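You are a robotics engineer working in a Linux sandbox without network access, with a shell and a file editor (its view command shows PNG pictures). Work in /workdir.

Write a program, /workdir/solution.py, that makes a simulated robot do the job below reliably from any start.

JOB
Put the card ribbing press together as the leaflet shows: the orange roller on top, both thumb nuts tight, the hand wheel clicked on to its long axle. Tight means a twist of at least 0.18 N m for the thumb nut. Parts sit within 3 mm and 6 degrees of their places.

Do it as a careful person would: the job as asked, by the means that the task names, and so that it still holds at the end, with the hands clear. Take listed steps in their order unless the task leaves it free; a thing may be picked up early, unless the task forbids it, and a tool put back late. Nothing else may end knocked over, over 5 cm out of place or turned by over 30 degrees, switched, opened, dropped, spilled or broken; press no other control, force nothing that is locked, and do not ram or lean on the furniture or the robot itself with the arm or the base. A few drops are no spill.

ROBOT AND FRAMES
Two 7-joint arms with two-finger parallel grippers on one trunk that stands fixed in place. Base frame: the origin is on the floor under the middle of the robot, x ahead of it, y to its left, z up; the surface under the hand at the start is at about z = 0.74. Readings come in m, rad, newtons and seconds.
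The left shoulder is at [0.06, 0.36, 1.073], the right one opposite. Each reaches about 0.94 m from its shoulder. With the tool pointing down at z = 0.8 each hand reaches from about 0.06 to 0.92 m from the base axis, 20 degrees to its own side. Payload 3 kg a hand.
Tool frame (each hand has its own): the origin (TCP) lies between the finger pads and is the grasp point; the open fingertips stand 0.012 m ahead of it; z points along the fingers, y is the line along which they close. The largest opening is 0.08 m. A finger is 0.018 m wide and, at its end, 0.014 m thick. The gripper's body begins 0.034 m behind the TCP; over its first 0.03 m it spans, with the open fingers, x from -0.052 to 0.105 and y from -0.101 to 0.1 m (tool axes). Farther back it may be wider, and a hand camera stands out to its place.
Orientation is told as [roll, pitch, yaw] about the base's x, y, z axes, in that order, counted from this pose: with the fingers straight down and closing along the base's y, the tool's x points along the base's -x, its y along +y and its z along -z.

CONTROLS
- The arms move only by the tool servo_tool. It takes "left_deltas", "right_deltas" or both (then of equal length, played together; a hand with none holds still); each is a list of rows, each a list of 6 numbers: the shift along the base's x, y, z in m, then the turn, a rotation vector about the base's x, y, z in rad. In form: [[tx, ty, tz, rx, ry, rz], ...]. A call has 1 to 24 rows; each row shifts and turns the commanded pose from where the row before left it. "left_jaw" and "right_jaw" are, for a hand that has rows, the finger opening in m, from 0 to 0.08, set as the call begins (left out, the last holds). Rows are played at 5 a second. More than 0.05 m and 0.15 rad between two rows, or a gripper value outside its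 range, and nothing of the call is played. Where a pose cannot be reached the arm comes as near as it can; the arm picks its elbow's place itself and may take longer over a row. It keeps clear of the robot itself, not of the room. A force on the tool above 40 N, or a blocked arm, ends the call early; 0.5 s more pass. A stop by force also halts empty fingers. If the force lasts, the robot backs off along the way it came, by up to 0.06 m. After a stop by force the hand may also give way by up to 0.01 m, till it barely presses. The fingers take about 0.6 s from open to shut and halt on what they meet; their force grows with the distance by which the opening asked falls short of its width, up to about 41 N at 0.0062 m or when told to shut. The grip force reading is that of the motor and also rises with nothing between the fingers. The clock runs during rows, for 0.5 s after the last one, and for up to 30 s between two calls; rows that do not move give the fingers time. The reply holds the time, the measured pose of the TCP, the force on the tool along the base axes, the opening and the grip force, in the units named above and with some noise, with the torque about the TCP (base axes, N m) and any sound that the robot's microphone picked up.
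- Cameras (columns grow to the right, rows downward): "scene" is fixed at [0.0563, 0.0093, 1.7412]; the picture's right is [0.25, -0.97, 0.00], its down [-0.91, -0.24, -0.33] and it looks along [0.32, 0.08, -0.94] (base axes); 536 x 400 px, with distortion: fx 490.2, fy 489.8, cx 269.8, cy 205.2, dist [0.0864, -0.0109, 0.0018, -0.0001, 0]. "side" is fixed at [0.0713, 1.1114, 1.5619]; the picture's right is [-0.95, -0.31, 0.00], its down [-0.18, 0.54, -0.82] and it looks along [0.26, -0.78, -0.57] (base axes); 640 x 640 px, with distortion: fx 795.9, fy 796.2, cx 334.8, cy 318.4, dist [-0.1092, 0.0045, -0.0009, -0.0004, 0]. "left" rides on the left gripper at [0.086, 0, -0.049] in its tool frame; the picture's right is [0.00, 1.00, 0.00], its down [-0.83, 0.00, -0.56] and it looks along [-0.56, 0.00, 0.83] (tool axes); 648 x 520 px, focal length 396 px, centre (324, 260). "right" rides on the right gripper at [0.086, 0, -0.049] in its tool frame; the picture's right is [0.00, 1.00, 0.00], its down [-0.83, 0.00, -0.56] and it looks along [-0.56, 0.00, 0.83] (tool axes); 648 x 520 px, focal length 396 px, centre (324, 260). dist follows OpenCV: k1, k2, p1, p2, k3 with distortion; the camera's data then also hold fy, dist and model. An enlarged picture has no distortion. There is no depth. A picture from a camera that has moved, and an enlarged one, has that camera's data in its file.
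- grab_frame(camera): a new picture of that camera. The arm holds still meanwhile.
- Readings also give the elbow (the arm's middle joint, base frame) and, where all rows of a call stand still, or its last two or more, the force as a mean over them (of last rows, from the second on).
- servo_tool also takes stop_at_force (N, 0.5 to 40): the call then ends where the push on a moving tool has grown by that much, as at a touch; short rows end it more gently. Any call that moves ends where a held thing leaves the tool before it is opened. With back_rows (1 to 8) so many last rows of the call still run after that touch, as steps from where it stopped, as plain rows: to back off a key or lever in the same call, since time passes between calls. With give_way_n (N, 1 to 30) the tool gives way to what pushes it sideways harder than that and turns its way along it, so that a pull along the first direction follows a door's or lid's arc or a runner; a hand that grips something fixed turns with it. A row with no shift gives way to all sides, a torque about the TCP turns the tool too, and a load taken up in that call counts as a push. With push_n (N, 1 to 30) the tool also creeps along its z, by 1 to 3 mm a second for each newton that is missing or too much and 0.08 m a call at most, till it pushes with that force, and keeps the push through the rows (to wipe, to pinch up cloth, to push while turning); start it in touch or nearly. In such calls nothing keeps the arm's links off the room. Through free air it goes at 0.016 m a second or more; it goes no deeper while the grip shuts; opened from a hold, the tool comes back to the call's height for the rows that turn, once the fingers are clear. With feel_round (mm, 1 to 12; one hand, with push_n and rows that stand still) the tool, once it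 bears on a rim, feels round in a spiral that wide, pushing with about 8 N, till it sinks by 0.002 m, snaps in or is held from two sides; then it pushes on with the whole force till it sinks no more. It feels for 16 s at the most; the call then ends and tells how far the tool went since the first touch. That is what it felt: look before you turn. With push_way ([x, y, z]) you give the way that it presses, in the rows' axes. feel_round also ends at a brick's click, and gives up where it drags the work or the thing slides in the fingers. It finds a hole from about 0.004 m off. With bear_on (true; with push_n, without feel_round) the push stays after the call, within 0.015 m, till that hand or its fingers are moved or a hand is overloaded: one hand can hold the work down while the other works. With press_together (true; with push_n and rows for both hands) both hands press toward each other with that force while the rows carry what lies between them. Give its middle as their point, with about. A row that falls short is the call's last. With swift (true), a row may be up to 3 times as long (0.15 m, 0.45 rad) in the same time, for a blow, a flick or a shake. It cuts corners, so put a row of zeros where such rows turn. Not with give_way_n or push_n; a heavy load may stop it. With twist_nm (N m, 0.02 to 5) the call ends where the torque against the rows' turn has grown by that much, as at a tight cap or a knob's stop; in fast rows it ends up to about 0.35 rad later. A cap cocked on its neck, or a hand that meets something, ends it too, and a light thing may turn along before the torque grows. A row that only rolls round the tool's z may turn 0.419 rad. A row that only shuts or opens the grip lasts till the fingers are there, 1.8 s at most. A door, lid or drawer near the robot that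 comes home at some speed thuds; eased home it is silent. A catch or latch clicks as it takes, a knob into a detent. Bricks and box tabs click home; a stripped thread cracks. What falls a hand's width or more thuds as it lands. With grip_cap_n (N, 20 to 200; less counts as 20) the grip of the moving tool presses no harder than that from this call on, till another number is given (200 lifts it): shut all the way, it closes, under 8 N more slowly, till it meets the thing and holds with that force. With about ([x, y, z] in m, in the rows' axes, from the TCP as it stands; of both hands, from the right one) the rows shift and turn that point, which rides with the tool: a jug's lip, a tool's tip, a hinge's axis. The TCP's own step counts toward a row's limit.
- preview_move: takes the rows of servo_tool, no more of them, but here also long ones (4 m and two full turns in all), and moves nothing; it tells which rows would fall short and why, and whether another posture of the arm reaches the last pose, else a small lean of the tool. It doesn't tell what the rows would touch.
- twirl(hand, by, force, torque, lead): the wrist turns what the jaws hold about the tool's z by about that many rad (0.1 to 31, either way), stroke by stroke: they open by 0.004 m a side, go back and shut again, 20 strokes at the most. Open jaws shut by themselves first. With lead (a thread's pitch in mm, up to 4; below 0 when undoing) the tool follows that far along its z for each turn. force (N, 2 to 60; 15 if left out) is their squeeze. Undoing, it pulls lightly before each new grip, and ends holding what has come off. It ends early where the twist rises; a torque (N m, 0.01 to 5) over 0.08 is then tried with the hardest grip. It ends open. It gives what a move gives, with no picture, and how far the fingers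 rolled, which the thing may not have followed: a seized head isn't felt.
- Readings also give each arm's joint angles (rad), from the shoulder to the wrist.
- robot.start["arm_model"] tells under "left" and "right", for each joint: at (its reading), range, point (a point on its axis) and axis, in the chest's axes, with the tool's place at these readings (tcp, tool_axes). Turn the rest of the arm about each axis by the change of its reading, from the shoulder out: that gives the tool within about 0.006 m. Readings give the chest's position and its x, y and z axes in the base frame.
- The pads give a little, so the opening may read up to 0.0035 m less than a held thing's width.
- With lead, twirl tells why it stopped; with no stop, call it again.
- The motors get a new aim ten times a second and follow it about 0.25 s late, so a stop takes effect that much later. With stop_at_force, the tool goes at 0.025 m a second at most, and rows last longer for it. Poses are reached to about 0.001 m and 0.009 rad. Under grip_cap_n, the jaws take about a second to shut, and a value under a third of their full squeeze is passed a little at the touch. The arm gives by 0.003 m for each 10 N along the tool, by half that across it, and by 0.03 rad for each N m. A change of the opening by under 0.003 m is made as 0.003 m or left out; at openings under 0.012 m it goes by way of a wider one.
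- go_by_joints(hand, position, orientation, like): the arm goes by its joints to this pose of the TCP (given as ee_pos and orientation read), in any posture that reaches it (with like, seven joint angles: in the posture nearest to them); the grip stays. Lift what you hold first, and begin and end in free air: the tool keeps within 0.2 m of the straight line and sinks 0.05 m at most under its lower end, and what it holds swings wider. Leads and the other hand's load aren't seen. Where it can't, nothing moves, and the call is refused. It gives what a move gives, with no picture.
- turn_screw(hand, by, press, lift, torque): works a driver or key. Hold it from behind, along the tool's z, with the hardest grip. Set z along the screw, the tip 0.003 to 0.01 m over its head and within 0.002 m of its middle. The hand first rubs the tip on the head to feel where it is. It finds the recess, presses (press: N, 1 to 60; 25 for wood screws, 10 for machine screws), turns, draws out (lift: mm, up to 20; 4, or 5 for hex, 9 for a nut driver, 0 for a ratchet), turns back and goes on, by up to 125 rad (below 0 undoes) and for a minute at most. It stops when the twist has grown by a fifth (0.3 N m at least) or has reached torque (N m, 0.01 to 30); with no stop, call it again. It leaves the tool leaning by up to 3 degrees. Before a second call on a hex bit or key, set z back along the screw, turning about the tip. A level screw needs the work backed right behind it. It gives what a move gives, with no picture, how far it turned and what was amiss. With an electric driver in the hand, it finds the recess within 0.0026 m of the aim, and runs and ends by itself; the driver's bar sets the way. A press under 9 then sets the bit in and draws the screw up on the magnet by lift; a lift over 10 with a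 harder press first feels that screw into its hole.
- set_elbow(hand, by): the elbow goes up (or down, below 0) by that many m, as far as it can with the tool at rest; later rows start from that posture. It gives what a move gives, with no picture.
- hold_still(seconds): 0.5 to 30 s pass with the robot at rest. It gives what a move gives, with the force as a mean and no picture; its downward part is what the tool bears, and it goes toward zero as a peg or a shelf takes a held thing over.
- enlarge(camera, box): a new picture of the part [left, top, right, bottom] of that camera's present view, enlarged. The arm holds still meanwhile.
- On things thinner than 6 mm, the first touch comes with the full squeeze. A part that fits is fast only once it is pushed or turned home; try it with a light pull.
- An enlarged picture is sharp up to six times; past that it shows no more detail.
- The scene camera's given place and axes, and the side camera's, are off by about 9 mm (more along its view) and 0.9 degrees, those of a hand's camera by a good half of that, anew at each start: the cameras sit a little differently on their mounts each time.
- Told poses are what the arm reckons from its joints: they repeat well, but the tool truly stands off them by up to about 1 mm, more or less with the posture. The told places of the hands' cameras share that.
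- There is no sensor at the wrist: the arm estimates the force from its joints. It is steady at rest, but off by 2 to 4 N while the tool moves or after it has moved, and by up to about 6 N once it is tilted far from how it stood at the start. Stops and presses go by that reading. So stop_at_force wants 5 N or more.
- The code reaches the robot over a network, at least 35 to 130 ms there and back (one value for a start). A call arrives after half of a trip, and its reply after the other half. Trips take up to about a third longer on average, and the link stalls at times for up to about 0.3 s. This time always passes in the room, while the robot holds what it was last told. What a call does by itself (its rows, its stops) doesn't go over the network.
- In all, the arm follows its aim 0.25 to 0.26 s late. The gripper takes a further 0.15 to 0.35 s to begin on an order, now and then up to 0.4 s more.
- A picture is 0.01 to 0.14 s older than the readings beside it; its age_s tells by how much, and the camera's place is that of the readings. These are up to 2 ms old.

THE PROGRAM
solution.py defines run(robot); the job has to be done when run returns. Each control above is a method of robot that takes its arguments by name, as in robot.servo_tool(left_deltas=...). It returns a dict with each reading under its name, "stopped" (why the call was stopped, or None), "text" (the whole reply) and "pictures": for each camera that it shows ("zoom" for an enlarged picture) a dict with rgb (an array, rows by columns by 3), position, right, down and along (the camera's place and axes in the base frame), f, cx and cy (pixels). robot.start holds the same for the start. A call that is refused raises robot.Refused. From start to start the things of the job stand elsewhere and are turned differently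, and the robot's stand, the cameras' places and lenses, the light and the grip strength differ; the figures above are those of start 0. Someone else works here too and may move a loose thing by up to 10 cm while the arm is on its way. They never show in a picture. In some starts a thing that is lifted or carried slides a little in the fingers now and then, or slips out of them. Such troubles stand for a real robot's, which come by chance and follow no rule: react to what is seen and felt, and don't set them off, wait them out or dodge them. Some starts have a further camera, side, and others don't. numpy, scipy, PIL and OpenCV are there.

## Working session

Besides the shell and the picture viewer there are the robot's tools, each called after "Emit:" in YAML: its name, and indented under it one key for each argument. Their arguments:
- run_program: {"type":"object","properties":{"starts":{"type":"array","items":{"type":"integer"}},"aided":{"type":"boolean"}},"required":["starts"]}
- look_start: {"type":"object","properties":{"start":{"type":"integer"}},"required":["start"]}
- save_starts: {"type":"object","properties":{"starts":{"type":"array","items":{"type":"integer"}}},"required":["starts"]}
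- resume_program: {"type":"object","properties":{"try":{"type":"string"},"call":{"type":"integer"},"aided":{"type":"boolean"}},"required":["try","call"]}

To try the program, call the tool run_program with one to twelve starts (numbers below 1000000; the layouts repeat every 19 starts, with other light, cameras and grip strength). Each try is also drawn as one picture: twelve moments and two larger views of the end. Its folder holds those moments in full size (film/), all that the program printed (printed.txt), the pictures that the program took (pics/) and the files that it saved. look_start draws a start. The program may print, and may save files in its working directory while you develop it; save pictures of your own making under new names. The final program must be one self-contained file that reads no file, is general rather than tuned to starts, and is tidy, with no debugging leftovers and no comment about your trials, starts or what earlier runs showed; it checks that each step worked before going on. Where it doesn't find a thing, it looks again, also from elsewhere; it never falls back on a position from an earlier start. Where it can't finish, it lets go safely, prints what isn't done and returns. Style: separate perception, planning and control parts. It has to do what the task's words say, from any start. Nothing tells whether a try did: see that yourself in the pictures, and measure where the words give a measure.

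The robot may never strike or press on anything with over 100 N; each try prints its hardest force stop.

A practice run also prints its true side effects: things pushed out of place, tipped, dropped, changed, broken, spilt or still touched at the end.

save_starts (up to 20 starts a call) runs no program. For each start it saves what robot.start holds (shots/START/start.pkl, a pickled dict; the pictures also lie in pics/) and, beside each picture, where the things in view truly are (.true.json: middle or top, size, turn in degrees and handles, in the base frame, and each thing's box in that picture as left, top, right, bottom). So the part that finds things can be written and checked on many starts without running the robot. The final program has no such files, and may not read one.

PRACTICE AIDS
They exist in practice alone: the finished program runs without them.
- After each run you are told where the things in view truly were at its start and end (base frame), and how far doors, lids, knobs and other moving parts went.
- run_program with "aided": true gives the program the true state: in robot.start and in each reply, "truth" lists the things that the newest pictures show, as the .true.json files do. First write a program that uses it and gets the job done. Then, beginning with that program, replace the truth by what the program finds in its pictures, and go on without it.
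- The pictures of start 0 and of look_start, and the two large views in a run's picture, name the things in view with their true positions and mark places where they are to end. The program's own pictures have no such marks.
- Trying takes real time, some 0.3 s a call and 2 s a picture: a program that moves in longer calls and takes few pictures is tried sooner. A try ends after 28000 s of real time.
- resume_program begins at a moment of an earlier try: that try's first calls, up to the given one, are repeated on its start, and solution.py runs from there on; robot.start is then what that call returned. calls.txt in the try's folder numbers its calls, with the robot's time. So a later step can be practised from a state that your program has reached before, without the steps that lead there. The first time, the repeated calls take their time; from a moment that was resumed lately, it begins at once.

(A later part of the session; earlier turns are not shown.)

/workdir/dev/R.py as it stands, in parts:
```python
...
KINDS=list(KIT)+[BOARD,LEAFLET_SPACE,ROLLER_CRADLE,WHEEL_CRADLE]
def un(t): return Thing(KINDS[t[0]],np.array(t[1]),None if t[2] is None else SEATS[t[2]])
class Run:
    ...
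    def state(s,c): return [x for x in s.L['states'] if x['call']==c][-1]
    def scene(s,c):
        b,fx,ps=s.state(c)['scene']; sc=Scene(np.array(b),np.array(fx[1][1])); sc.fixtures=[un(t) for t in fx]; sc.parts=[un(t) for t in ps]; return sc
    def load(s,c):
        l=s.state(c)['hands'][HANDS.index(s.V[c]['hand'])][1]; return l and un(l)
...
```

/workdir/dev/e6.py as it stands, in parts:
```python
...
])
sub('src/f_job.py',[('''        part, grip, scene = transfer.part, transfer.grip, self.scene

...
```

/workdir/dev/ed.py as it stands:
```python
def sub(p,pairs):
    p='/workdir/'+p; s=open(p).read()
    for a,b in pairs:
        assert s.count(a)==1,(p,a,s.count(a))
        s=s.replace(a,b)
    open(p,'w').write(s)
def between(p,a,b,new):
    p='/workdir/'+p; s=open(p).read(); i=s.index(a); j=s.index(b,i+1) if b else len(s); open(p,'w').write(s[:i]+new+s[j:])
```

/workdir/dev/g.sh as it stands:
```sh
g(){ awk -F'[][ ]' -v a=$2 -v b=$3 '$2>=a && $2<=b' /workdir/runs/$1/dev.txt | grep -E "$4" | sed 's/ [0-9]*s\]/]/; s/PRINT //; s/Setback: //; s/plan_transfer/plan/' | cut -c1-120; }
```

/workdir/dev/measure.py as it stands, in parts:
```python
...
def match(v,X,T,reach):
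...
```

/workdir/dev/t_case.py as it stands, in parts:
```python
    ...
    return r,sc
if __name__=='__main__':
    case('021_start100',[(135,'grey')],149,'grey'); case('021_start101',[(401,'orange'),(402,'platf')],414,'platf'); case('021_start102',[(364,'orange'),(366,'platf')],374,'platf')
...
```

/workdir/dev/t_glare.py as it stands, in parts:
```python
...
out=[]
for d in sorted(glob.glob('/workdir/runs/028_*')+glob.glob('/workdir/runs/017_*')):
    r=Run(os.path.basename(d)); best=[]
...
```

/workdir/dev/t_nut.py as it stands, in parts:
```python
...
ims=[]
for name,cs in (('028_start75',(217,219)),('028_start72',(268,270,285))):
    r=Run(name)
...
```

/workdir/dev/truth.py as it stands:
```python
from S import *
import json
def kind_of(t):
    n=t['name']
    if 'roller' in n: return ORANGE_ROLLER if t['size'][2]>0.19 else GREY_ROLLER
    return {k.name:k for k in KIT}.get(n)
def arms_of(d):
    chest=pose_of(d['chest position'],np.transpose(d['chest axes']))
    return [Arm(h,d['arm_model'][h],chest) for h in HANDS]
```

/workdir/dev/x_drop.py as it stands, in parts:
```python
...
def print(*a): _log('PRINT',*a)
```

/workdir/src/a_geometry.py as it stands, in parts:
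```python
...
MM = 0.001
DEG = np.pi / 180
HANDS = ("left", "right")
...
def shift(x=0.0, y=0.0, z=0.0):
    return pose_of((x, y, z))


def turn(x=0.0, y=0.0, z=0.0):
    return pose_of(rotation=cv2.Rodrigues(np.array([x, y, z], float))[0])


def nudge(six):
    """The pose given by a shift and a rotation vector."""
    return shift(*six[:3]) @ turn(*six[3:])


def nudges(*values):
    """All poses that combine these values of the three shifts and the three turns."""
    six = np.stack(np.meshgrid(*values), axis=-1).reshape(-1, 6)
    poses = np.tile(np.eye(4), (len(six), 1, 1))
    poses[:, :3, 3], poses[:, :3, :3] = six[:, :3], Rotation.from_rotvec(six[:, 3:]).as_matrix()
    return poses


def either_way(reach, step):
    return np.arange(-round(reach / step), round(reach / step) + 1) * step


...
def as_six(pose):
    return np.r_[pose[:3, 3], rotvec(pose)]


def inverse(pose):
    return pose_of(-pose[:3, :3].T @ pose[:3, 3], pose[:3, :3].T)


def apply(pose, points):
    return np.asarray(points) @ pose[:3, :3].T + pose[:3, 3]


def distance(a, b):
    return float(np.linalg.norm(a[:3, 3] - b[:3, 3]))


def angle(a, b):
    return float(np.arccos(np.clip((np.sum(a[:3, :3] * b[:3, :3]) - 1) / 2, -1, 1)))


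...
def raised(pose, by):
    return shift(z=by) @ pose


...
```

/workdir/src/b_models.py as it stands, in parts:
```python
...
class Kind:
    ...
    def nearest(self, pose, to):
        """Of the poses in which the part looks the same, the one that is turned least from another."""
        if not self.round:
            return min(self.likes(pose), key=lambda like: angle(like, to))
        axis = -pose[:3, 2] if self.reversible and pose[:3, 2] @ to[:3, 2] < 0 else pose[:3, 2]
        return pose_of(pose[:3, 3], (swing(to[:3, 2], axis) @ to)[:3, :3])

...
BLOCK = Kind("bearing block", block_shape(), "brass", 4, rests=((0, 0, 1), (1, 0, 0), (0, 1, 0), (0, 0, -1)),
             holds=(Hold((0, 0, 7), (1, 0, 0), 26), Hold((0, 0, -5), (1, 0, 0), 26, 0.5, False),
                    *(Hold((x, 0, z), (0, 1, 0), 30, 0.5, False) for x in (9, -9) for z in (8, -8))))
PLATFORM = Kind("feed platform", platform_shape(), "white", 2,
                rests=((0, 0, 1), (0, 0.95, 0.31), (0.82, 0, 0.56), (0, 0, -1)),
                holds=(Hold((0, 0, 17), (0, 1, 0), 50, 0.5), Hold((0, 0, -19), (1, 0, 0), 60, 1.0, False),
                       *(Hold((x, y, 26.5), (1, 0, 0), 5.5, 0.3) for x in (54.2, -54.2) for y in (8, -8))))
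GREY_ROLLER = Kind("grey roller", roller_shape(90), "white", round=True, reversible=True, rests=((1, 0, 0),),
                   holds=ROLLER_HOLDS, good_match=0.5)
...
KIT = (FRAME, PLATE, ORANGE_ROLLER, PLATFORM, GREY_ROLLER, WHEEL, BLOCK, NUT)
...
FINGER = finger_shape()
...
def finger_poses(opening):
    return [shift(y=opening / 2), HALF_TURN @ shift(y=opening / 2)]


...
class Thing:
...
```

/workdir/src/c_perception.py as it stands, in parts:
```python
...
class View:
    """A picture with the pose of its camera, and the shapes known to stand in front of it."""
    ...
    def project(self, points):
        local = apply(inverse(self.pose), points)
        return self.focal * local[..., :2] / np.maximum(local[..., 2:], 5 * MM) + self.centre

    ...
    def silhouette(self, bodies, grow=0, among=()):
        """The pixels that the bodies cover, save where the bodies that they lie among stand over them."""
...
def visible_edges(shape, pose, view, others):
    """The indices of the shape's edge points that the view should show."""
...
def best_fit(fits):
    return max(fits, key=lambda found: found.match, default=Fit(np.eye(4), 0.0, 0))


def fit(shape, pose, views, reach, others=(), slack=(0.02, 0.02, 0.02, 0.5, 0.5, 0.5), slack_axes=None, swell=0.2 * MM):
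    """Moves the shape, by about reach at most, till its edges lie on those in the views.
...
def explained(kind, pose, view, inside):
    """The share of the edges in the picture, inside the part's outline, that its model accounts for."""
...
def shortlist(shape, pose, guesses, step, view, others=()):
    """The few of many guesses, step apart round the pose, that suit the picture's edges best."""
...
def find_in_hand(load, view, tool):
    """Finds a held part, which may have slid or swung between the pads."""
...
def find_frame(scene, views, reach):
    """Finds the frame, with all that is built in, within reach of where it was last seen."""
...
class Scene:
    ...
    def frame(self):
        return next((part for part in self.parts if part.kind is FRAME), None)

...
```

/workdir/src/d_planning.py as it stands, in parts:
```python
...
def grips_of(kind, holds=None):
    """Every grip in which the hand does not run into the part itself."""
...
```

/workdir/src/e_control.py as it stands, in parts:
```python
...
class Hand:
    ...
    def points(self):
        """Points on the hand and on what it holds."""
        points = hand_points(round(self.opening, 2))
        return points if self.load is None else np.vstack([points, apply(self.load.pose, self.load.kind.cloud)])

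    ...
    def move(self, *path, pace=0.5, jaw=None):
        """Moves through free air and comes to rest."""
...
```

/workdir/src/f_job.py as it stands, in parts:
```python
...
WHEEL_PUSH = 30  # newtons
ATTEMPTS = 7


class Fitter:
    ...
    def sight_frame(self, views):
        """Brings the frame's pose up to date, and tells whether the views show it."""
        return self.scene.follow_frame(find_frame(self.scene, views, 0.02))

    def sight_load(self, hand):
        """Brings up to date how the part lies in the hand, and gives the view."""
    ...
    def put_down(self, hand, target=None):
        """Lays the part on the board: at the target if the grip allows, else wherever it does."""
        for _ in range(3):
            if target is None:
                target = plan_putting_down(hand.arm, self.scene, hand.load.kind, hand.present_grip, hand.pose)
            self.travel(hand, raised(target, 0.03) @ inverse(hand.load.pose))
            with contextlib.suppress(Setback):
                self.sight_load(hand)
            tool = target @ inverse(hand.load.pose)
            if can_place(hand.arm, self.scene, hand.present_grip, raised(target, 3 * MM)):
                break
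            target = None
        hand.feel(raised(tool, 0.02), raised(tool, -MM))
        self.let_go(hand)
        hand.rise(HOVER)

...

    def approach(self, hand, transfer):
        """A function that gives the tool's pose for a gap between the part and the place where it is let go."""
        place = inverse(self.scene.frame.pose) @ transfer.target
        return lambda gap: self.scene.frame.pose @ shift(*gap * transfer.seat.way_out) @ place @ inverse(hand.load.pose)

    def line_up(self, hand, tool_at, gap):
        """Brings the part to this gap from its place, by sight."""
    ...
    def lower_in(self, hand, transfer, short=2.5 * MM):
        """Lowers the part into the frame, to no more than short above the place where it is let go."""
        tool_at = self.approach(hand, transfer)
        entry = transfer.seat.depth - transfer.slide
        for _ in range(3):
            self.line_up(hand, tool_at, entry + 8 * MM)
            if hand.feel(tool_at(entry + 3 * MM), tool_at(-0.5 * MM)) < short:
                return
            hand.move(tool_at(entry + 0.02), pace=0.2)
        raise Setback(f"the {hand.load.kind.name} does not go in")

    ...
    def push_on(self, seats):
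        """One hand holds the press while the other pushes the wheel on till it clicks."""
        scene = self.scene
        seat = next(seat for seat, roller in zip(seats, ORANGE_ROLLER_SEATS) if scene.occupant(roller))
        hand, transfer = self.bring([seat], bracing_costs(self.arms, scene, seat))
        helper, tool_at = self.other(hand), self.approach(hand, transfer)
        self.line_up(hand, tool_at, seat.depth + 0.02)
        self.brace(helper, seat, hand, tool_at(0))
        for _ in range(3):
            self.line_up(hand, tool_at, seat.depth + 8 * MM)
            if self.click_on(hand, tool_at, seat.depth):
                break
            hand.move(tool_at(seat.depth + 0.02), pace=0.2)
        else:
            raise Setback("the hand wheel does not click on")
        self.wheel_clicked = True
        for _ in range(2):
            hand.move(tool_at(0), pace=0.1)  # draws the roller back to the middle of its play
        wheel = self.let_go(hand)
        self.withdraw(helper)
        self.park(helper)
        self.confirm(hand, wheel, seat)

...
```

View /workdir/view/m.png

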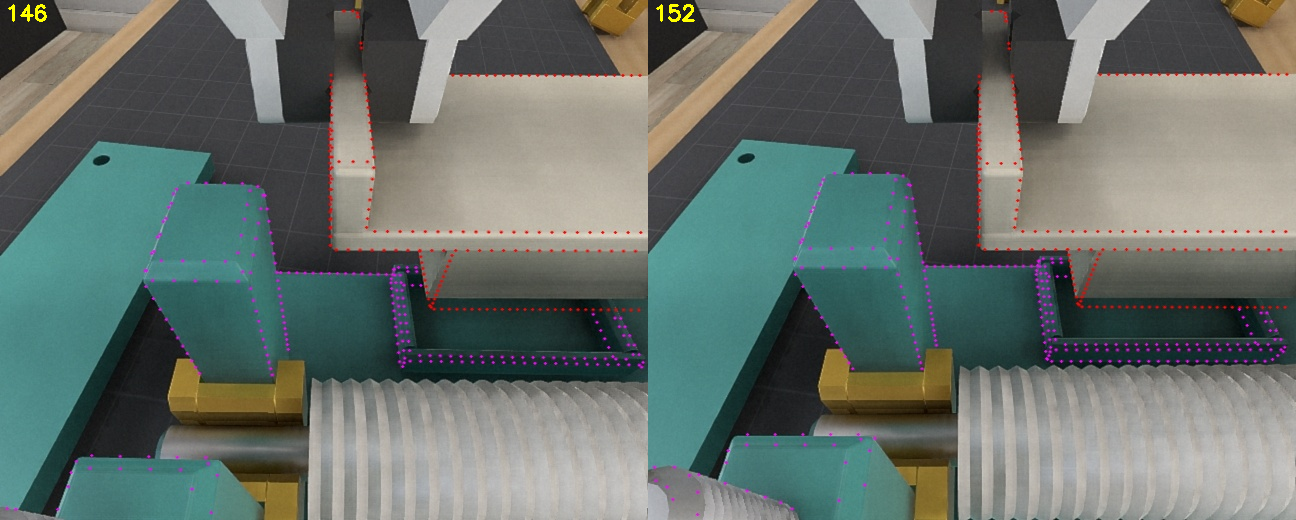

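```bash
cd /workdir/dev; . ./g.sh; g '028_start73' 0 14 'mount';  g '028_start73' 120 160 'find_frame'; g '028_start73' 300 346 'find_frame|in_seat|in_hand'; grep -h "feel lower_in" ../runs/028_*/dev.txt ../runs/017_*/dev.txt | awk '{print int($6)}' | sort -n | uniq -c | tr '\n' ';'; sed -n '/^def find_in_hand/,/^def knocked_out/p;/^def fit_mount/,/^# -----/p' ../src/c_perception.py
```

```text
[7] fit_mount 0.72 
[10] fit_mount 0.72 
[126] find_frame frame m=0.57 n=588 d=1.8/0.1  
[128] find_frame frame m=0.53 n=1142 d=0.3/0.1  
[132] find_frame frame m=0.50 n=698 d=0.4/0.1  
[144] find_frame frame m=0.42 n=304 d=1.2/0.6  
[146] find_frame frame m=0.58 n=590 d=1.9/0.6  
[150] find_frame frame m=0.55 n=332 d=0.1/0.1  
[152] find_frame frame m=0.58 n=592 d=0.3/0.1  
[156] find_frame frame m=0.56 n=338 d=0.1/0.0  
[158] find_frame frame m=0.59 n=595 d=0.2/0.1  
[306] find_in_hand platform m=0.79 n=187 d=0.5/0.4  
[308] find_in_hand platform m=0.81 n=193 d=4.9/3.1  
[308] find_frame frame m=0.55 n=306 d=1.2/0.1  
[310] find_in_hand platform m=0.69 n=194 d=0.3/0.2  
[310] find_frame frame m=0.56 n=542 d=0.2/0.0  
[314] find_in_hand platform m=0.75 n=194 d=0.1/0.2  
[314] find_frame frame m=0.58 n=329 d=0.1/0.1  
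[316] find_in_hand platform m=0.74 n=188 d=0.2/0.1  
[316] find_frame frame m=0.59 n=573 d=0.1/0.0  
[320] find_in_hand platform m=0.75 n=191 d=0.2/0.2  
[320] find_frame frame m=0.55 n=327 d=0.3/0.0  
[322] find_in_hand platform m=0.81 n=182 d=6.4/6.0  
[322] find_frame frame m=0.59 n=562 d=0.1/0.0  
[326] find_frame frame m=0.63 n=172 d=0.3/0.1  
[326] find_in_seat platform m=0.87 n=262 d=0.3/0.7  
[336] find_in_hand platform m=0.89 n=73 d=3.8/8.3  
[339] find_in_hand platform m=0.95 n=74 d=5.0/8.1  
[339] find_frame frame m=0.71 n=270 d=0.8/0.1  
[341] find_in_hand platform m=0.99 n=74 d=0.3/0.9  
[341] find_frame frame m=0.63 n=574 d=0.1/0.1  
[345] find_frame frame m=0.64 n=348 d=0.2/0.1  
[345] find_in_seat platform m=0.85 n=163 d=0.3/0.6  
    150 0;     27 1;      2 2;     17 5;     20 6;      2 7;      2 9;      1 10;      6 11;      3 17;def fit_mount(wide, close_ups, opening):
    """The camera's pose in the tool's axes, from pictures of the empty fingers."""
    fingers = Kind("fingers", Shape([apply(pose, solid.corners) for pose in finger_poses(opening)
                                     for solid in FINGER.solids], spacing=0.8 * MM), spacing=0.02)
    fingers.shape.keep_edges(fingers.shape.points[:, 2] > -6 * MM)
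    view = View(wide, NOMINAL_MOUNT)
    maps = np.pad(edge_maps(cv2.resize(view.image, None, fx=0.5, fy=0.5, interpolation=cv2.INTER_AREA)),
                  ((0, 0), (80, 80), (80, 80)), constant_values=0.3)
    maps[DIRECTIONS:] *= 2
    origin = view.project(np.zeros(3))
    places = np.round(origin / 2).astype(int) + 80 + np.argwhere(np.ones((91, 91))) - 45
    guesses = []
    for depth, roll in itertools.product(np.arange(-24, 25, 1.5) * MM, (-0.02, 0, 0.02)):
        view.pose = shift(*(depth * unit(NOMINAL_MOUNT[:3, 3]))) @ NOMINAL_MOUNT @ turn(z=roll)
        pixels, bins = template(fingers, np.eye(4), view)
        here = view.project(np.zeros(3))
        score, place = sweep(maps, (pixels - here) / 2, bins, places)
        moved = ((place - 79.5) * 2 - 0.5 - here) / view.scale_at(np.zeros(3))
        guesses.append((score, view.pose @ shift(*-moved)))
    fits = []
    for _, mount in sorted(guesses, key=lambda guess: -guess[0])[:4]:
        views = [View(picture, mount) for picture in [wide] + close_ups]
        found = fit(fingers.shape, np.eye(4), views, 2 * MM, slack=(0.01,) * 3 + (0.008,) * 3, swell=0.01 * MM)
        found = fit(fingers.shape, found.pose, views, 0.5 * MM, slack=(0.01,) * 3 + (0.008,) * 3, swell=0.01 * MM)
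        fits.append(Fit(inverse(found.pose) @ mount, found.match, found.edges))
    return best_fit(fits)


# ---------- Colours, the board and the leaflet
def find_in_hand(load, view, tool):
    """Finds a held part, which may have slid or swung between the pads."""
    def fit_from(pose):
        return fit(load.kind.shape, pose, [view], 2.5 * MM, (), (0.002, 0.0005, 0.002, 0.01, 0.05, 0.01), tool)

    found = fit_from(tool @ load.pose)
    for reach, step in ((12 * MM, 2 * MM), (7 * MM, MM)):
        if found.match < 0.85:
            slides = nudges(either_way(reach, step), 0, either_way(reach, step), 0, either_way(44 * reach, 22 * step), 0)
            guesses = shortlist(load.kind.shape, found.pose, tool @ slides @ inverse(tool) @ found.pose, step, view)
            slid = best_fit(fit_from(fit_from(guess).pose) for guess in guesses)
            if slid.match > found.match + 0.05 and slid.edges > 0.6 * found.edges:
                found = slid
    return found


def find_frame(scene, views, reach):
    """Finds the frame, with all that is built in, within reach of where it was last seen."""
    def fit_from(pose):
        others = [(part.kind.shape, pose @ part.seat.pose) for part in scene.built_in] + [part.body for part in scene.loose()]
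        return fit(FRAME.shape, pose, views, 4 * MM, others, (0.005, 0.005, 0.001, 0.003, 0.003, 0.05))

    frame = scene.frame
    found = fit_from(frame.pose)
    if found.match < 0.5:
        step = max(reach / 22, 2.5 * MM)
        guesses = frame.pose @ nudges(*[either_way(reach, step)] * 2, 0, 0, 0, either_way(6 * reach, 12 * step))
        moved = best_fit(fit_from(guess) for view in views
                         for guess in shortlist(FRAME.shape, frame.pose, guesses, step, view, scene.around(frame)))
        if moved.match > found.match + 0.08 and moved.edges > 50:
            return moved
    return found


def find_in_seat(part, seat, view, scene):
    """Finds a part in its seat, or on the way into it."""
    shape, frame, others = part.kind.shape, scene.frame.pose, scene.around(part)
    place = frame @ seat.pose

    def fit_from(pose):
        return fit(shape, pose, [view], 3 * MM, others, (0.003, 0.003, 0.0003, 0.02, 0.02, 0.03),
                   swing(UP, unit(view.eye - place[:3, 3])))

    found = fit_from(place)
    stuck = best_fit(fit_from(frame @ shift(*gap * seat.way_out) @ seat.pose)
                     for gap in np.arange(4 * MM, seat.depth + 4 * MM, 4 * MM) if found.match < 0.8)
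    return stuck if stuck.match > found.match + 0.1 else found


def knocked_out(part, views, scene):
```

```bash
cd /workdir/dev; grep -H "find_in_hand" ../runs/028_*/dev.txt ../runs/017_*/dev.txt ../runs/014_*/dev.txt | awk '{split($7,a,"[=/]"); if (a[2]>2.2 || a[3]>3) print substr($1,9,11),$4,$5,$7}' | sed 's/_start/:/' | tr '\n' ';'; cat > t_slide.py <<'E'
from R import *
import collections
def cases(kinds,per=3):
    f='/tmp/slide_cases.pkl'
    if not os.path.exists(f):
        C=[]
        for d in sorted(glob.glob('/workdir/runs/028_*')+glob.glob('/workdir/runs/017_*')):
            if d.endswith('73'): continue
            r=Run(os.path.basename(d))
            for l in open(d+'/dev.txt'):
                if 'find_in_hand' in l:
                    c=int(l[1:].split()[0]); ld=r.load(c)
                    if ld: C.append((r.name,c,KINDS.index(ld.kind),ld.pose,r.V[c],r.L['calls'][c-1][3][0],r.files[c]))
        pickle.dump(C,open(f,'wb'))
    C=pickle.load(open(f,'rb'))
    for k in kinds:
        K=[c for c in C if KINDS[c[2]] is k]
        for name,c,_,pose,v,pic,fn in K[::max(1,len(K)//per)]:
            yield name,c,k,pose,v['tool'],View(dict(pic,rgb=cv2.imread(fn)[:,:,::-1].copy()),v['pose'],[(FINGER,v['tool']@p) for p in finger_poses(v['opening'])])
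def test(fn,kinds,per,amp=1):
    rng=np.random.default_rng(0); E=collections.defaultdict(list); t0=time.time()
    for name,c,k,pose,tool,view in cases(kinds,per):
        a=rng.uniform(0,6.28); s=rng.uniform(1,5)*MM*amp
        prior=shift(s*np.cos(a),0,s*np.sin(a))@turn(y=rng.uniform(-10,10)*DEG*amp)@pose
        f=fn(Thing(k,prior),view,tool); got=k.nearest(inverse(tool)@f.pose,pose)
        E[k.name].append((np.linalg.norm(apply(got,k.shape.corners)-apply(pose,k.shape.corners),axis=1).max()*1000,f'{name[1:3]}:{name[-2:]}/{c}'))
    for k,e in E.items():
        e.sort(); x=np.array([a for a,b in e]); print(f'  {k:14s} n={len(e)} med {np.median(x):.1f} >1.5:{(x>1.5).sum()} >2.5:{(x>2.5).sum()}',[(round(float(a),1),b) for a,b in e[-3:]])
    print('  time',round((time.time()-t0)/sum(map(len,E.values())),2))
if __name__=='__main__':
    test(find_in_hand,KIT[1:],40)
E
echo; python t_slide.py
```

```text
028:68 platform m=0.80 d=0.7/3.9;028:69 block m=0.80 d=2.4/0.5;028:69 block m=0.86 d=3.1/0.2;028:69 platform m=0.79 d=4.1/4.1;028:70 platform m=0.79 d=2.9/1.9;028:70 platform m=0.87 d=2.9/0.4;028:71 block m=0.88 d=1.3/4.6;028:72 block m=0.89 d=1.7/3.9;028:72 nut m=0.96 d=2.4/0.1;028:73 roller m=0.91 d=0.6/3.5;028:73 platform m=0.77 d=4.4/3.9;028:73 platform m=0.80 d=3.8/2.6;028:73 platform m=0.77 d=2.9/3.0;028:73 platform m=0.81 d=4.9/3.1;028:73 platform m=0.81 d=6.4/6.0;028:73 platform m=0.89 d=3.8/8.3;028:73 platform m=0.95 d=5.0/8.1;028:73 block m=0.83 d=0.1/4.9;028:73 wheel m=0.99 d=3.7/0.9;028:73 wheel m=0.93 d=0.9/9.4;028:74 nut m=0.99 d=2.5/0.6;028:75 platform m=0.73 d=2.8/6.8;028:75 platform m=0.81 d=2.1/4.8;017:58 platform m=0.81 d=2.6/3.6;017:58 wheel m=0.88 d=0.5/6.4;017:58 wheel m=0.89 d=0.4/17.8;017:59 roller m=0.92 d=1.4/4.7;017:59 platform m=0.72 d=3.2/2.9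;017:59 wheel m=0.88 d=1.1/3.8;017:60 block m=0.85 d=4.1/0.1;017:62 platform m=0.92 d=4.3/3.6;017:62 platform m=0.83 d=3.9/3.1;017:62 block m=0.87 d=1.4/7.0;017:63 block m=0.92 d=0.8/6.2;017:65 platform m=0.85 d=3.7/3.8;017:65 plate m=0.98 d=5.2/4.4;017:65 plate m=0.97 d=4.1/3.6;014:43 platform m=0.75 d=2.2/3.2;014:50 platform m=0.80 d=8.3/4.3;014:50 block m=0.90 d=2.3/0.6;014:54 block m=0.78 d=4.6/0.7;014:54 plate m=0.94 d=2.3/2.7;014:54 wheel m=0.90 d=1.5/14.4;014:54 wheel m=0.86 d=1.0/19.6;014:54 wheel m=0.92 d=0.7/11.3;014:54 wheel m=0.90 d=0.2/3.1;
  top plate      n=67 med 0.4 >1.5:29 >2.5:25 [(9.3, '28:67/204'), (10.2, '17:65/220'), (11.8, '28:74/346')]
  orange roller  n=57 med 0.1 >1.5:0 >2.5:0 [(0.9, '28:72/240'), (0.9, '17:61/172'), (1.1, '17:57/199')]
  feed platform  n=59 med 0.5 >1.5:6 >2.5:4 [(2.8, '17:61/117'), (3.8, '17:63/97'), (4.8, '17:62/134')]
  grey roller    n=63 med 0.2 >1.5:2 >2.5:1 [(1.5, '28:70/80'), (2.0, '28:72/125'), (9.7, '17:64/76')]
  hand wheel     n=49 med 1.7 >1.5:26 >2.5:13 [(5.8, '28:72/403'), (11.2, '17:58/297'), (14.6, '28:76/277')]
  bearing block  n=42 med 0.2 >1.5:2 >2.5:1 [(1.3, '17:66/60'), (1.5, '28:71/47'), (5.5, '28:72/218')]
  thumb nut      n=58 med 0.7 >1.5:11 >2.5:3 [(2.5, '17:65/283'), (2.6, '17:65/317'), (2.9, '17:63/274')]
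  time 0.31
```

```bash
cd /workdir/dev; cat > t_nat.py <<'E'
from R import *
import re
for d in sorted(glob.glob('/workdir/runs/028_*')+glob.glob('/workdir/runs/017_*')+glob.glob('/workdir/runs/014_*')):
    r=Run(os.path.basename(d)); prev=-9
    for l in open(d+'/dev.txt'):
        if 'set_jaw' in l: prev=int(l[1:].split()[0])
        m=re.match(r'\[(\d+).*find_in_hand (\w+) .* d=([\d.]+)/([\d.]+)',l)
        if m and (float(m[3])>2.2 or float(m[4])>3):
            c=int(m[1]); h=HANDS.index(r.V[c]['hand']); a=un(r.state(c-1)['hands'][h][1]); b=r.load(c); s=as_six(b.pose@inverse(a.pose))
            print(d[-2:],c,m[2],'pick' if c-prev==2 else '',np.round(s[[0,2]]*1000,1),round(s[4]/DEG,1),'g',np.round(-r.V[c]['tool'][2,[0,2]],1),end=' | ')
E
python t_nat.py; python o.py 017_start65 220 028_start76 277 028_start72 403 017_start65 283 017_start58 297 028_start72 218
```

```text
43 134 platform pick [-0.5 -1.2] 3.2 g [0.1 1. ] | 50 205 platform  [1.3 6.9] 4.1 g [0.5 0.9] | 50 278 block pick [-2.  1.] -0.5 g [-0.  1.] | 54 132 block pick [-0.   4.6] -0.7 g [0. 1.] | 54 299 plate  [0.3 0.3] -2.7 g [-0.5  0.9] | 54 416 wheel pick [-0.9  1.6] 14.4 g [0.5 0.9] | 54 422 wheel  [ 1.7 -0.6] -19.6 g [0.7 0.7] | 54 442 wheel pick [-0.4  0.7] 11.3 g [0.5 0.9] | 54 467 wheel  [-0.  -0.1] -3.1 g [0.6 0.8] | 58 95 platform pick [ 0.  -1.1] 3.6 g [0.1 1. ] | 58 299 wheel  [ 0.8 -0.3] -6.4 g [0.5 0.8] | 58 307 wheel pick [-1.   0.6] 17.8 g [0.4 0.9] | 59 77 roller  [-0.1  0.7] 4.6 g [-0.2  1. ] | 59 132 platform  [0.3 2.2] -2.9 g [-0.  1.] | 59 369 wheel pick [-0.9 -0.1] -3.8 g [0.3 1. ] | 60 62 block  [-0.1  4.1] 0.1 g [0. 1.] | 62 129 platform pick [-1.5  2.8] -3.6 g [-0.3  1. ] | 62 132 platform  [ 1.3 -2.4] 3.1 g [-0.3  0.9] | 62 162 block pick [-2.1  0.4] 7.0 g [0.1 1. ] | 63 148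 block pick [-0.5  1.1] 6.2 g [0.1 1. ] | 65 144 platform  [0.8 2.5] -3.8 g [-0.  1.] | 65 216 plate  [4.2 2.2] -4.4 g [-0.  1.] | 65 223 plate  [1.7 2.5] -3.6 g [-0.1  1. ] | 68 113 platform pick [-2.3  0.3] 3.9 g [0. 1.] | 69 47 block  [0.4 2.3] -0.5 g [0. 1.] | 69 71 block  [0.1 3. ] 0.1 g [0. 1.] | 69 103 platform  [0.9 3.2] -4.0 g [0. 1.] | 70 97 platform pick [-0.3 -2.4] 1.9 g [0. 1.] | 70 100 platform  [-1.6  2.7] 0.4 g [0. 1.] | 71 154 block pick [0.  0.8] 4.6 g [-0.6  0.8] | 72 205 block  [-1.3  1.2] 3.8 g [0.3 1. ] | 72 294 nut  [0.7 2.3] -0.1 g [-0.  1.] | 73 83 roller  [-0.2 -0.1] 3.5 g [-0.3  1. ] | 73 144 platform  [ 1.3 -1.8] 3.8 g [-0.  1.] | 73 164 platform  [-1.8  2.3] -2.6 g [0.1 1. ] | 73 224 platform  [ 0.4 -1. ] 3.0 g [-0.  1.] | 73 308 platform  [ 2.  -2.2] 3.1 g [-0.  1.] | 73 322 platform  [-0.9  4.3] -5.9 g [0. 1.] | 73 336 platform pick [-5.2  0.7] 8.3 g [0.2 1. ] | 73 339 platform  [ 5.9 -1.2] -8.1 g [-0.8  0.6] | 73 379 block  [ 0.7 -0.3] -4.9 g [0.5 0.9] | 73 506 wheel  [3.6 1. ] -0.9 g [-0.  1.] | 73 526 wheel  [-0.7  0.9] 9.4 g [0.5 0.8] | 74 393 nut  [0.2 2.5] -0.6 g [-0.  1.] | 75 100 platform pick [-2.2 -1.2] 6.8 g [0.1 1. ] | 75 105 platform  [2.3 1.1] -4.7 g [0.1 1. ] | 
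```

View /workdir/view/m.png

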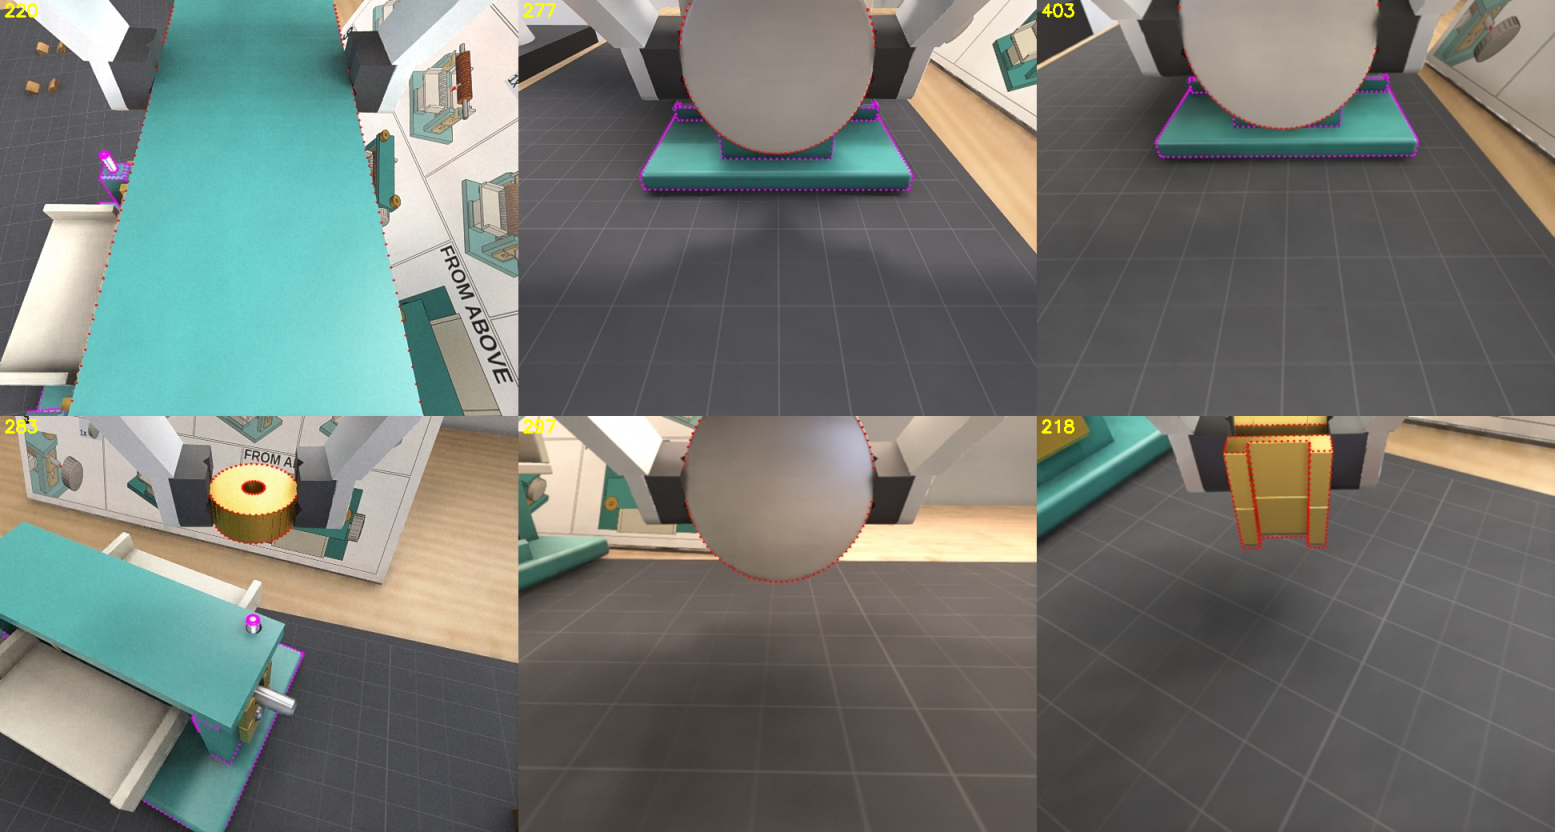

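```bash
cd /workdir/dev; cat > t_slide2.py <<'E'
from t_slide import *
def cands(load,view,tool):
    kind=load.kind
    def fit_from(pose): return fit(kind.shape, pose, [view], 2.5 * MM, (), (0.002, 0.0005, 0.002, 0.01, 0.05, 0.01), tool)
    was=tool@load.pose; out=[('local',fit_from(was))]
    for reach, step in ((12 * MM, 2 * MM), (7 * MM, MM)):
        found=best_fit(f for _,f in out)
        slides = nudges(either_way(reach, step), 0, either_way(reach, step), 0, either_way(44 * reach, 22 * step), 0)
        out+=[('list',fit_from(fit_from(g).pose)) for g in shortlist(kind.shape, found.pose, tool @ slides @ inverse(tool) @ found.pose, step, view)]
    for z in (0,3*MM):
        for a in (-7,-3.5,0,3.5,7): out.append(('sag',fit_from(raised(tool@turn(y=a*DEG)@load.pose,-z))))
    shown=~view.silhouette(view.blockers,4); res=[]
    for w,f in out:
        inside=view.silhouette([(kind.shape,f.pose)])&shown
        res.append((w,f.match,f.edges,explained(kind,f.pose,view,inside),as_six(inverse(tool)@kind.nearest(f.pose,was)@inverse(load.pose)),inverse(tool)@f.pose))
    return res
if __name__=='__main__':
    rng=np.random.default_rng(0); D=[]
    for name,c,k,pose,tool,view in cases(KIT[1:],45):
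        for slid in (0,1):
            g=-tool[2,:3]*(1,0,1)
            s=shift(*g*rng.uniform(1.5,5)*MM+rng.normal(0,0.5*MM,3)*(1,0,1))@turn(y=rng.uniform(-7,7)*DEG) if slid else nudge(rng.normal(0,1,6)*(0.4*MM,0,0.4*MM,0,0.7*DEG,0))
            res=cands(Thing(k,inverse(s)@pose),view,tool)
            err=[np.linalg.norm(apply(k.nearest(x[-1],pose),k.shape.corners)-apply(pose,k.shape.corners),axis=1).max()*1000 for x in res]
            D.append((k.name,name,c,slid,g,[x[:-1] for x in res],err))
    pickle.dump(D,open('/tmp/slideD.pkl','wb'))
E
time timeout 570 python t_slide2.py || echo timeout
```

```text
timeout
real	9m30.009s
user	9m27.304s
sys	0m1.333s
```

```bash
cd /workdir/dev; sed -i "s/cases(KIT\[1:\],45)/cases([KIT[int(i)] for i in sys.argv[1]],36)/; s#'/tmp/slideD.pkl'#f'/tmp/slideD{sys.argv[1]}.pkl'#" t_slide2.py; export OMP_NUM_THREADS=1 OPENBLAS_NUM_THREADS=1; (python t_slide2.py 1357 & python t_slide2.py 246; wait); ls /tmp/slideD*
```

```text
/tmp/slideD1357.pkl
/tmp/slideD246.pkl
```

```bash
cd /workdir/dev; cat > t_slide3.py <<'E'
import pickle,numpy as np,itertools,collections
D=pickle.load(open('/tmp/slideD1357.pkl','rb'))+pickle.load(open('/tmp/slideD246.pkl','rb'))
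names=sorted({d[0] for d in D}); print(names)
def ev(label,pick):
    bad=collections.Counter()
    for k,name,c,slid,g,res,err in D:
        i=pick(res,g); bad[k,slid]+=err[i]>2
    print(f'{label:34s}',' '.join(f'{bad[k,0]:2d}/{bad[k,1]:<2d}' for k in names),sum(bad.values()))
def old(res,g):
    b=0
    if res[0][1]<0.85:
        L=[i for i,r in enumerate(res) if r[0]=='list']
        i=max(L,key=lambda i:res[i][1])
        if res[i][1]>res[0][1]+0.05 and res[i][2]>0.6*res[0][2]: b=i
    return b
ev('local',lambda r,g:0); ev('old',old)
for use in ('ls','s'):
  for w,pa,ps in itertools.product((0,0.5,1),(0.002,0.006),(0.003,)):
    def pick(res,g):
        return int(np.argmax([(m+w*e-pa*abs(s[4])*57.3-ps*np.linalg.norm(s[:3])*1000-0.02*max(0,-s[:3]@g*1000-0.5) if n>0.6*res[0][2] and (t=='local' or t[0] in use) else -1) for t,m,n,e,s in res]))
    ev(f'{use} w{w} pa{pa} ps{ps}',pick)
b=collections.Counter()
for k,name,c,slid,g,res,err in D: b[k]+=min(err)>2
print('oracle',dict(b),len(D))
E
python t_slide3.py
```

```text
['bearing block', 'feed platform', 'grey roller', 'hand wheel', 'orange roller', 'thumb nut', 'top plate']
local                               0/34  0/37  0/46  0/31  0/37  0/25  0/47 257
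old                                 0/2   0/3   0/4   1/20  0/0   0/2   0/12 44
ls w0 pa0.002 ps0.003               0/1   0/2   1/1  12/18  0/0   1/4   2/7  49
ls w0 pa0.006 ps0.003               0/1   0/2   1/1   7/17  0/0   1/4   2/7  43
ls w0.5 pa0.002 ps0.003             0/1   0/0   1/1  17/22  0/0   0/2   4/9  57
ls w0.5 pa0.006 ps0.003             0/1   0/0   1/1  13/21  0/0   0/1   4/9  51
ls w1 pa0.002 ps0.003               0/1   1/1   1/2  23/27  0/0   0/1   5/9  71
ls w1 pa0.006 ps0.003               0/1   1/1   1/1  19/25  0/0   0/1   5/9  64
s w0 pa0.002 ps0.003                0/3   1/2   1/4   8/17  0/0   0/0   0/0  36
s w0 pa0.006 ps0.003                0/4   0/1   1/3   2/16  0/0   0/0   0/0  27
s w0.5 pa0.002 ps0.003              0/3   0/0   1/4  14/17  0/1   0/0   0/0  40
s w0.5 pa0.006 ps0.003              0/3   0/1   1/4  12/17  0/1   0/0   0/0  39
s w1 pa0.002 ps0.003                0/3   0/0   1/4  22/20  0/1   0/0   0/0  51
s w1 pa0.006 ps0.003                0/3   0/0   1/4  16/19  0/1   0/0   0/0  44
oracle {'top plate': np.int64(0), 'feed platform': np.int64(0), 'hand wheel': np.int64(0), 'thumb nut': np.int64(0), 'orange roller': np.int64(0), 'grey roller': np.int64(0), 'bearing block': np.int64(0)} 702
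```

```bash
cd /workdir/dev; python - <<'E'
from ed import *
between('src/c_perception.py','def find_in_hand(','def find_frame(','''def find_in_hand(load, view, tool):
    """Finds a held part, which may have sagged or swung between the pads, or been pushed back."""
    kind, before = load.kind, tool @ load.pose
    shown = ~view.silhouette(view.blockers, 4)

    def fit_from(pose):
        return fit(kind.shape, pose, [view], 2.5 * MM, (), (0.002, 0.0005, 0.002, 0.01, 0.05, 0.01), tool)

    def merit(found):
        """Stray edges inside the outline speak against a fit, save on ribbed or domed parts. So does a long slide."""
        clean = 0 if kind.round else explained(kind, found.pose, view, view.silhouette([(kind.shape, found.pose)]) & shown)
        slid = found.pose @ inverse(load.pose)
        return (found.match + 0.5 * clean - 0.35 * angle(slid, tool) - 3 * distance(slid, tool)
                - (found.edges < 0.6 * unmoved.edges))

    unmoved = fit_from(before)
    best = max([unmoved] + [fit_from(raised(tool @ turn(y=swung * DEG) @ load.pose, -sag * MM))
                            for swung in either_way(7, 3.5) for sag in (0, 3) if unmoved.match < 0.95], key=merit)
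    for reach, step in ((12 * MM, 2 * MM), (7 * MM, MM)):
        if best.match < 0.8:
            slides = nudges(either_way(reach, step), 0, either_way(reach, step), 0, either_way(44 * reach, 22 * step), 0)
            guesses = shortlist(kind.shape, best.pose, tool @ slides @ inverse(tool) @ best.pose, step, view)
            other = max((fit_from(fit_from(guess).pose) for guess in guesses), key=merit, default=best)
            if merit(other) > merit(best) + 0.03:
                best = other
    return best


''')
sub('src/f_job.py',[('''    def approach(self, hand, transfer):
        """A function that gives the tool's pose for a gap between the part and the place where it is let go."""
        place = inverse(self.scene.frame.pose) @ transfer.target
        return lambda gap: self.scene.frame.pose @ shift(*gap * transfer.seat.way_out) @ place @ inverse(hand.load.pose)
''','''    def approach(self, hand, transfer, aside=0.0):
        """A function that gives the tool's pose for a gap between the part and the place where it is let go.

        aside moves that place the way in which the part could have swung unseen between the pads.
        """
        place, way_out = inverse(self.scene.frame.pose) @ transfer.target, transfer.seat.way_out
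        place = shift(*aside * np.cross(way_out, (place @ transfer.grip.tool)[:3, 1])) @ place
        return lambda gap: self.scene.frame.pose @ shift(*gap * way_out) @ place @ inverse(hand.load.pose)
''')])
E
cat ed.py; grep -n "def find_frame" ../src/c_perception.py
```

```text
def sub(p,pairs):
    p='/workdir/'+p; s=open(p).read()
    for a,b in pairs:
        assert s.count(a)==1,(p,a,s.count(a))
        s=s.replace(a,b)
    open(p,'w').write(s)
def between(p,a,b,new):
    p='/workdir/'+p; s=open(p).read(); i=s.index(a); j=s.index(b,i+1) if b else len(s); open(p,'w').write(s[:i]+new+s[j:])
569:def find_frame(scene, views, reach):
```

```bash
cd /workdir/dev; python - <<'E'
from ed import *
sub('src/f_job.py',[('''        tool_at = self.approach(hand, transfer)
        entry = transfer.seat.depth - transfer.slide
        for _ in range(3):
''','''        entry = transfer.seat.depth - transfer.slide
        for aside in AIMS:
            tool_at = self.approach(hand, transfer, aside)
'''),
('''        for _ in range(3):
            self.line_up(hand, tool_at, seat.depth + 8 * MM)
''','''        for aside in AIMS:
            tool_at = self.approach(hand, transfer, aside)
            self.line_up(hand, tool_at, seat.depth + 8 * MM)
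'''),
('''        for _ in range(2):
            hand.move(tool_at(0), pace=0.1)  # draws the roller back to the middle of its play
''','''        hand.move(tool_at(0), pace=0.1)  # draws the roller back to the middle of its play
        self.sight_frame([self.sight_load(hand)])
        hand.move(shift(*np.clip((tool_at(0) - hand.pose)[:3, 3], -1.5 * MM, 1.5 * MM)) @ hand.pose, pace=0.1)
'''),
('''ATTEMPTS = 7
''','''AIMS = (0, 0, 1.8 * MM, -1.8 * MM)  # how far aside a part is offered to its seat, till it goes in
ATTEMPTS = 7
''')])
E
cat > t_slide4.py <<'E'
from t_slide import *
r=Run('028_start73')
for c in (144,224,308,336):
    h=HANDS.index(r.V[c]['hand']); a=un(r.state(c-1)['hands'][h][1]); t=r.V[c]['tool']; t0=time.time(); f=find_in_hand(a,r.view(c),t); s=as_six(inverse(t)@f.pose@inverse(a.pose))
    print(c,round(f.match,2),s[[0,2]]*1000,round(s[4]/DEG,1),round(time.time()-t0,1))
for n,cs in (('028_start75',(100,)),('017_start62',(129,)),('017_start58',(307,)),('014_start54',(416,442)),('017_start65',(216,223)),('014_start50',(205,))):
  r=Run(n)
  for c in cs:
    h=HANDS.index(r.V[c]['hand']); a=un(r.state(c-1)['hands'][h][1]); t=r.V[c]['tool']; t0=time.time(); f=find_in_hand(a,r.view(c),t); s=as_six(inverse(t)@a.kind.nearest(f.pose,t@a.pose)@inverse(a.pose))
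    print(n,c,a.kind.name,round(f.match,2),s[[0,2]]*1000,round(s[4]/DEG,1),round(time.time()-t0,1))
test(find_in_hand,[PLATFORM,BLOCK,GREY_ROLLER],30,1.5)
E
python t_slide4.py
```

```text
144 0.7 [-0.74  0.59] 0.5 1.1
224 0.86 [ 1.26 -1.88] 4.0 0.6
308 0.69 [ 0.05 -0.05] 0.2 1.0
336 0.94 [-0.99 -1.61] 4.4 0.3
028_start75 100 feed platform 0.76 [ 0.78 -1.52] 3.0 0.9
017_start62 129 feed platform 0.89 [-1.26  2.3 ] -2.9 0.3
017_start58 307 hand wheel 0.91 [ 0.28 -0.13] -2.4 0.1
014_start54 416 hand wheel 0.97 [-0.7   0.87] 7.8 0.1
014_start54 442 hand wheel 0.92 [-0.23  0.46] 7.8 0.1
017_start65 216 top plate 0.96 [-0.18  1.97] -4.4 0.3
017_start65 223 top plate 0.99 [-0.58  2.31] -3.6 0.3
014_start50 205 feed platform 0.81 [1.41 6.77] 4.1 0.6
  feed platform  n=40 med 0.6 >1.5:6 >2.5:1 [(2.1, '28:68/97'), (2.3, '17:57/140'), (2.9, '28:74/205')]
  bearing block  n=32 med 0.2 >1.5:2 >2.5:0 [(0.9, '17:64/57'), (1.5, '28:74/69'), (1.7, '28:76/137')]
  grey roller    n=32 med 0.1 >1.5:1 >2.5:0 [(1.0, '17:61/81'), (1.3, '28:71/88'), (2.1, '28:71/83')]
  time 0.6
```

```bash
cd /workdir/dev; cat > t_slide5.py <<'E'
from t_slide import *
ims=[]
for n,c in (('028_start73',224),('028_start75',100)):
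    r=Run(n); h=HANDS.index(r.V[c]['hand']); a=un(r.state(c-1)['hands'][h][1]); t=r.V[c]['tool']; v=r.view(c)
    g=grips_of(PLATFORM)[r.state(c-1)['hands'][h][2]]; print(as_six(a.pose@g.tool)*[1000,1000,1000,57,57,57])
    f0=fit(a.kind.shape,t@a.pose,[v],2.5*MM,(),(0.002,0.0005,0.002,0.01,0.05,0.01),t); f=find_in_hand(a,v,t); row=[]
    for ff in (f0,f):
        print(ff.match,explained(PLATFORM,ff.pose,v,v.silhouette([(PLATFORM.shape,ff.pose)])&~v.silhouette(v.blockers,4)))
        im=cv2.resize(v.rgb[:,:,::-1],None,fx=2,fy=2)
        P=v.project(apply(ff.pose,a.kind.shape.points[visible_edges(a.kind.shape,ff.pose,v,())]))*2+0.5
        for p in P: cv2.circle(im,(int(p[0]*16),int(p[1]*16)),18,(0,0,255),-1,cv2.LINE_AA,4)
        x=0 if P[:,0].mean()<648 else 596
        row.append(im[370:1040,x:x+700][::-1,::-1])
    ims.append(np.hstack(row))
cv2.imwrite('/workdir/view/pl.png',np.vstack(ims))
E
python t_slide5.py
```

```text
[-0.17  0.02  0.97 -0.14 -0.93 -0.2 ]
0.6753731896531396 0.62680864
0.8648121853669485 0.45974568
[0. 0. 0. 0. 0. 0.]
0.6179846295943627 0.6064018
0.7551544150239543 0.6116043
```

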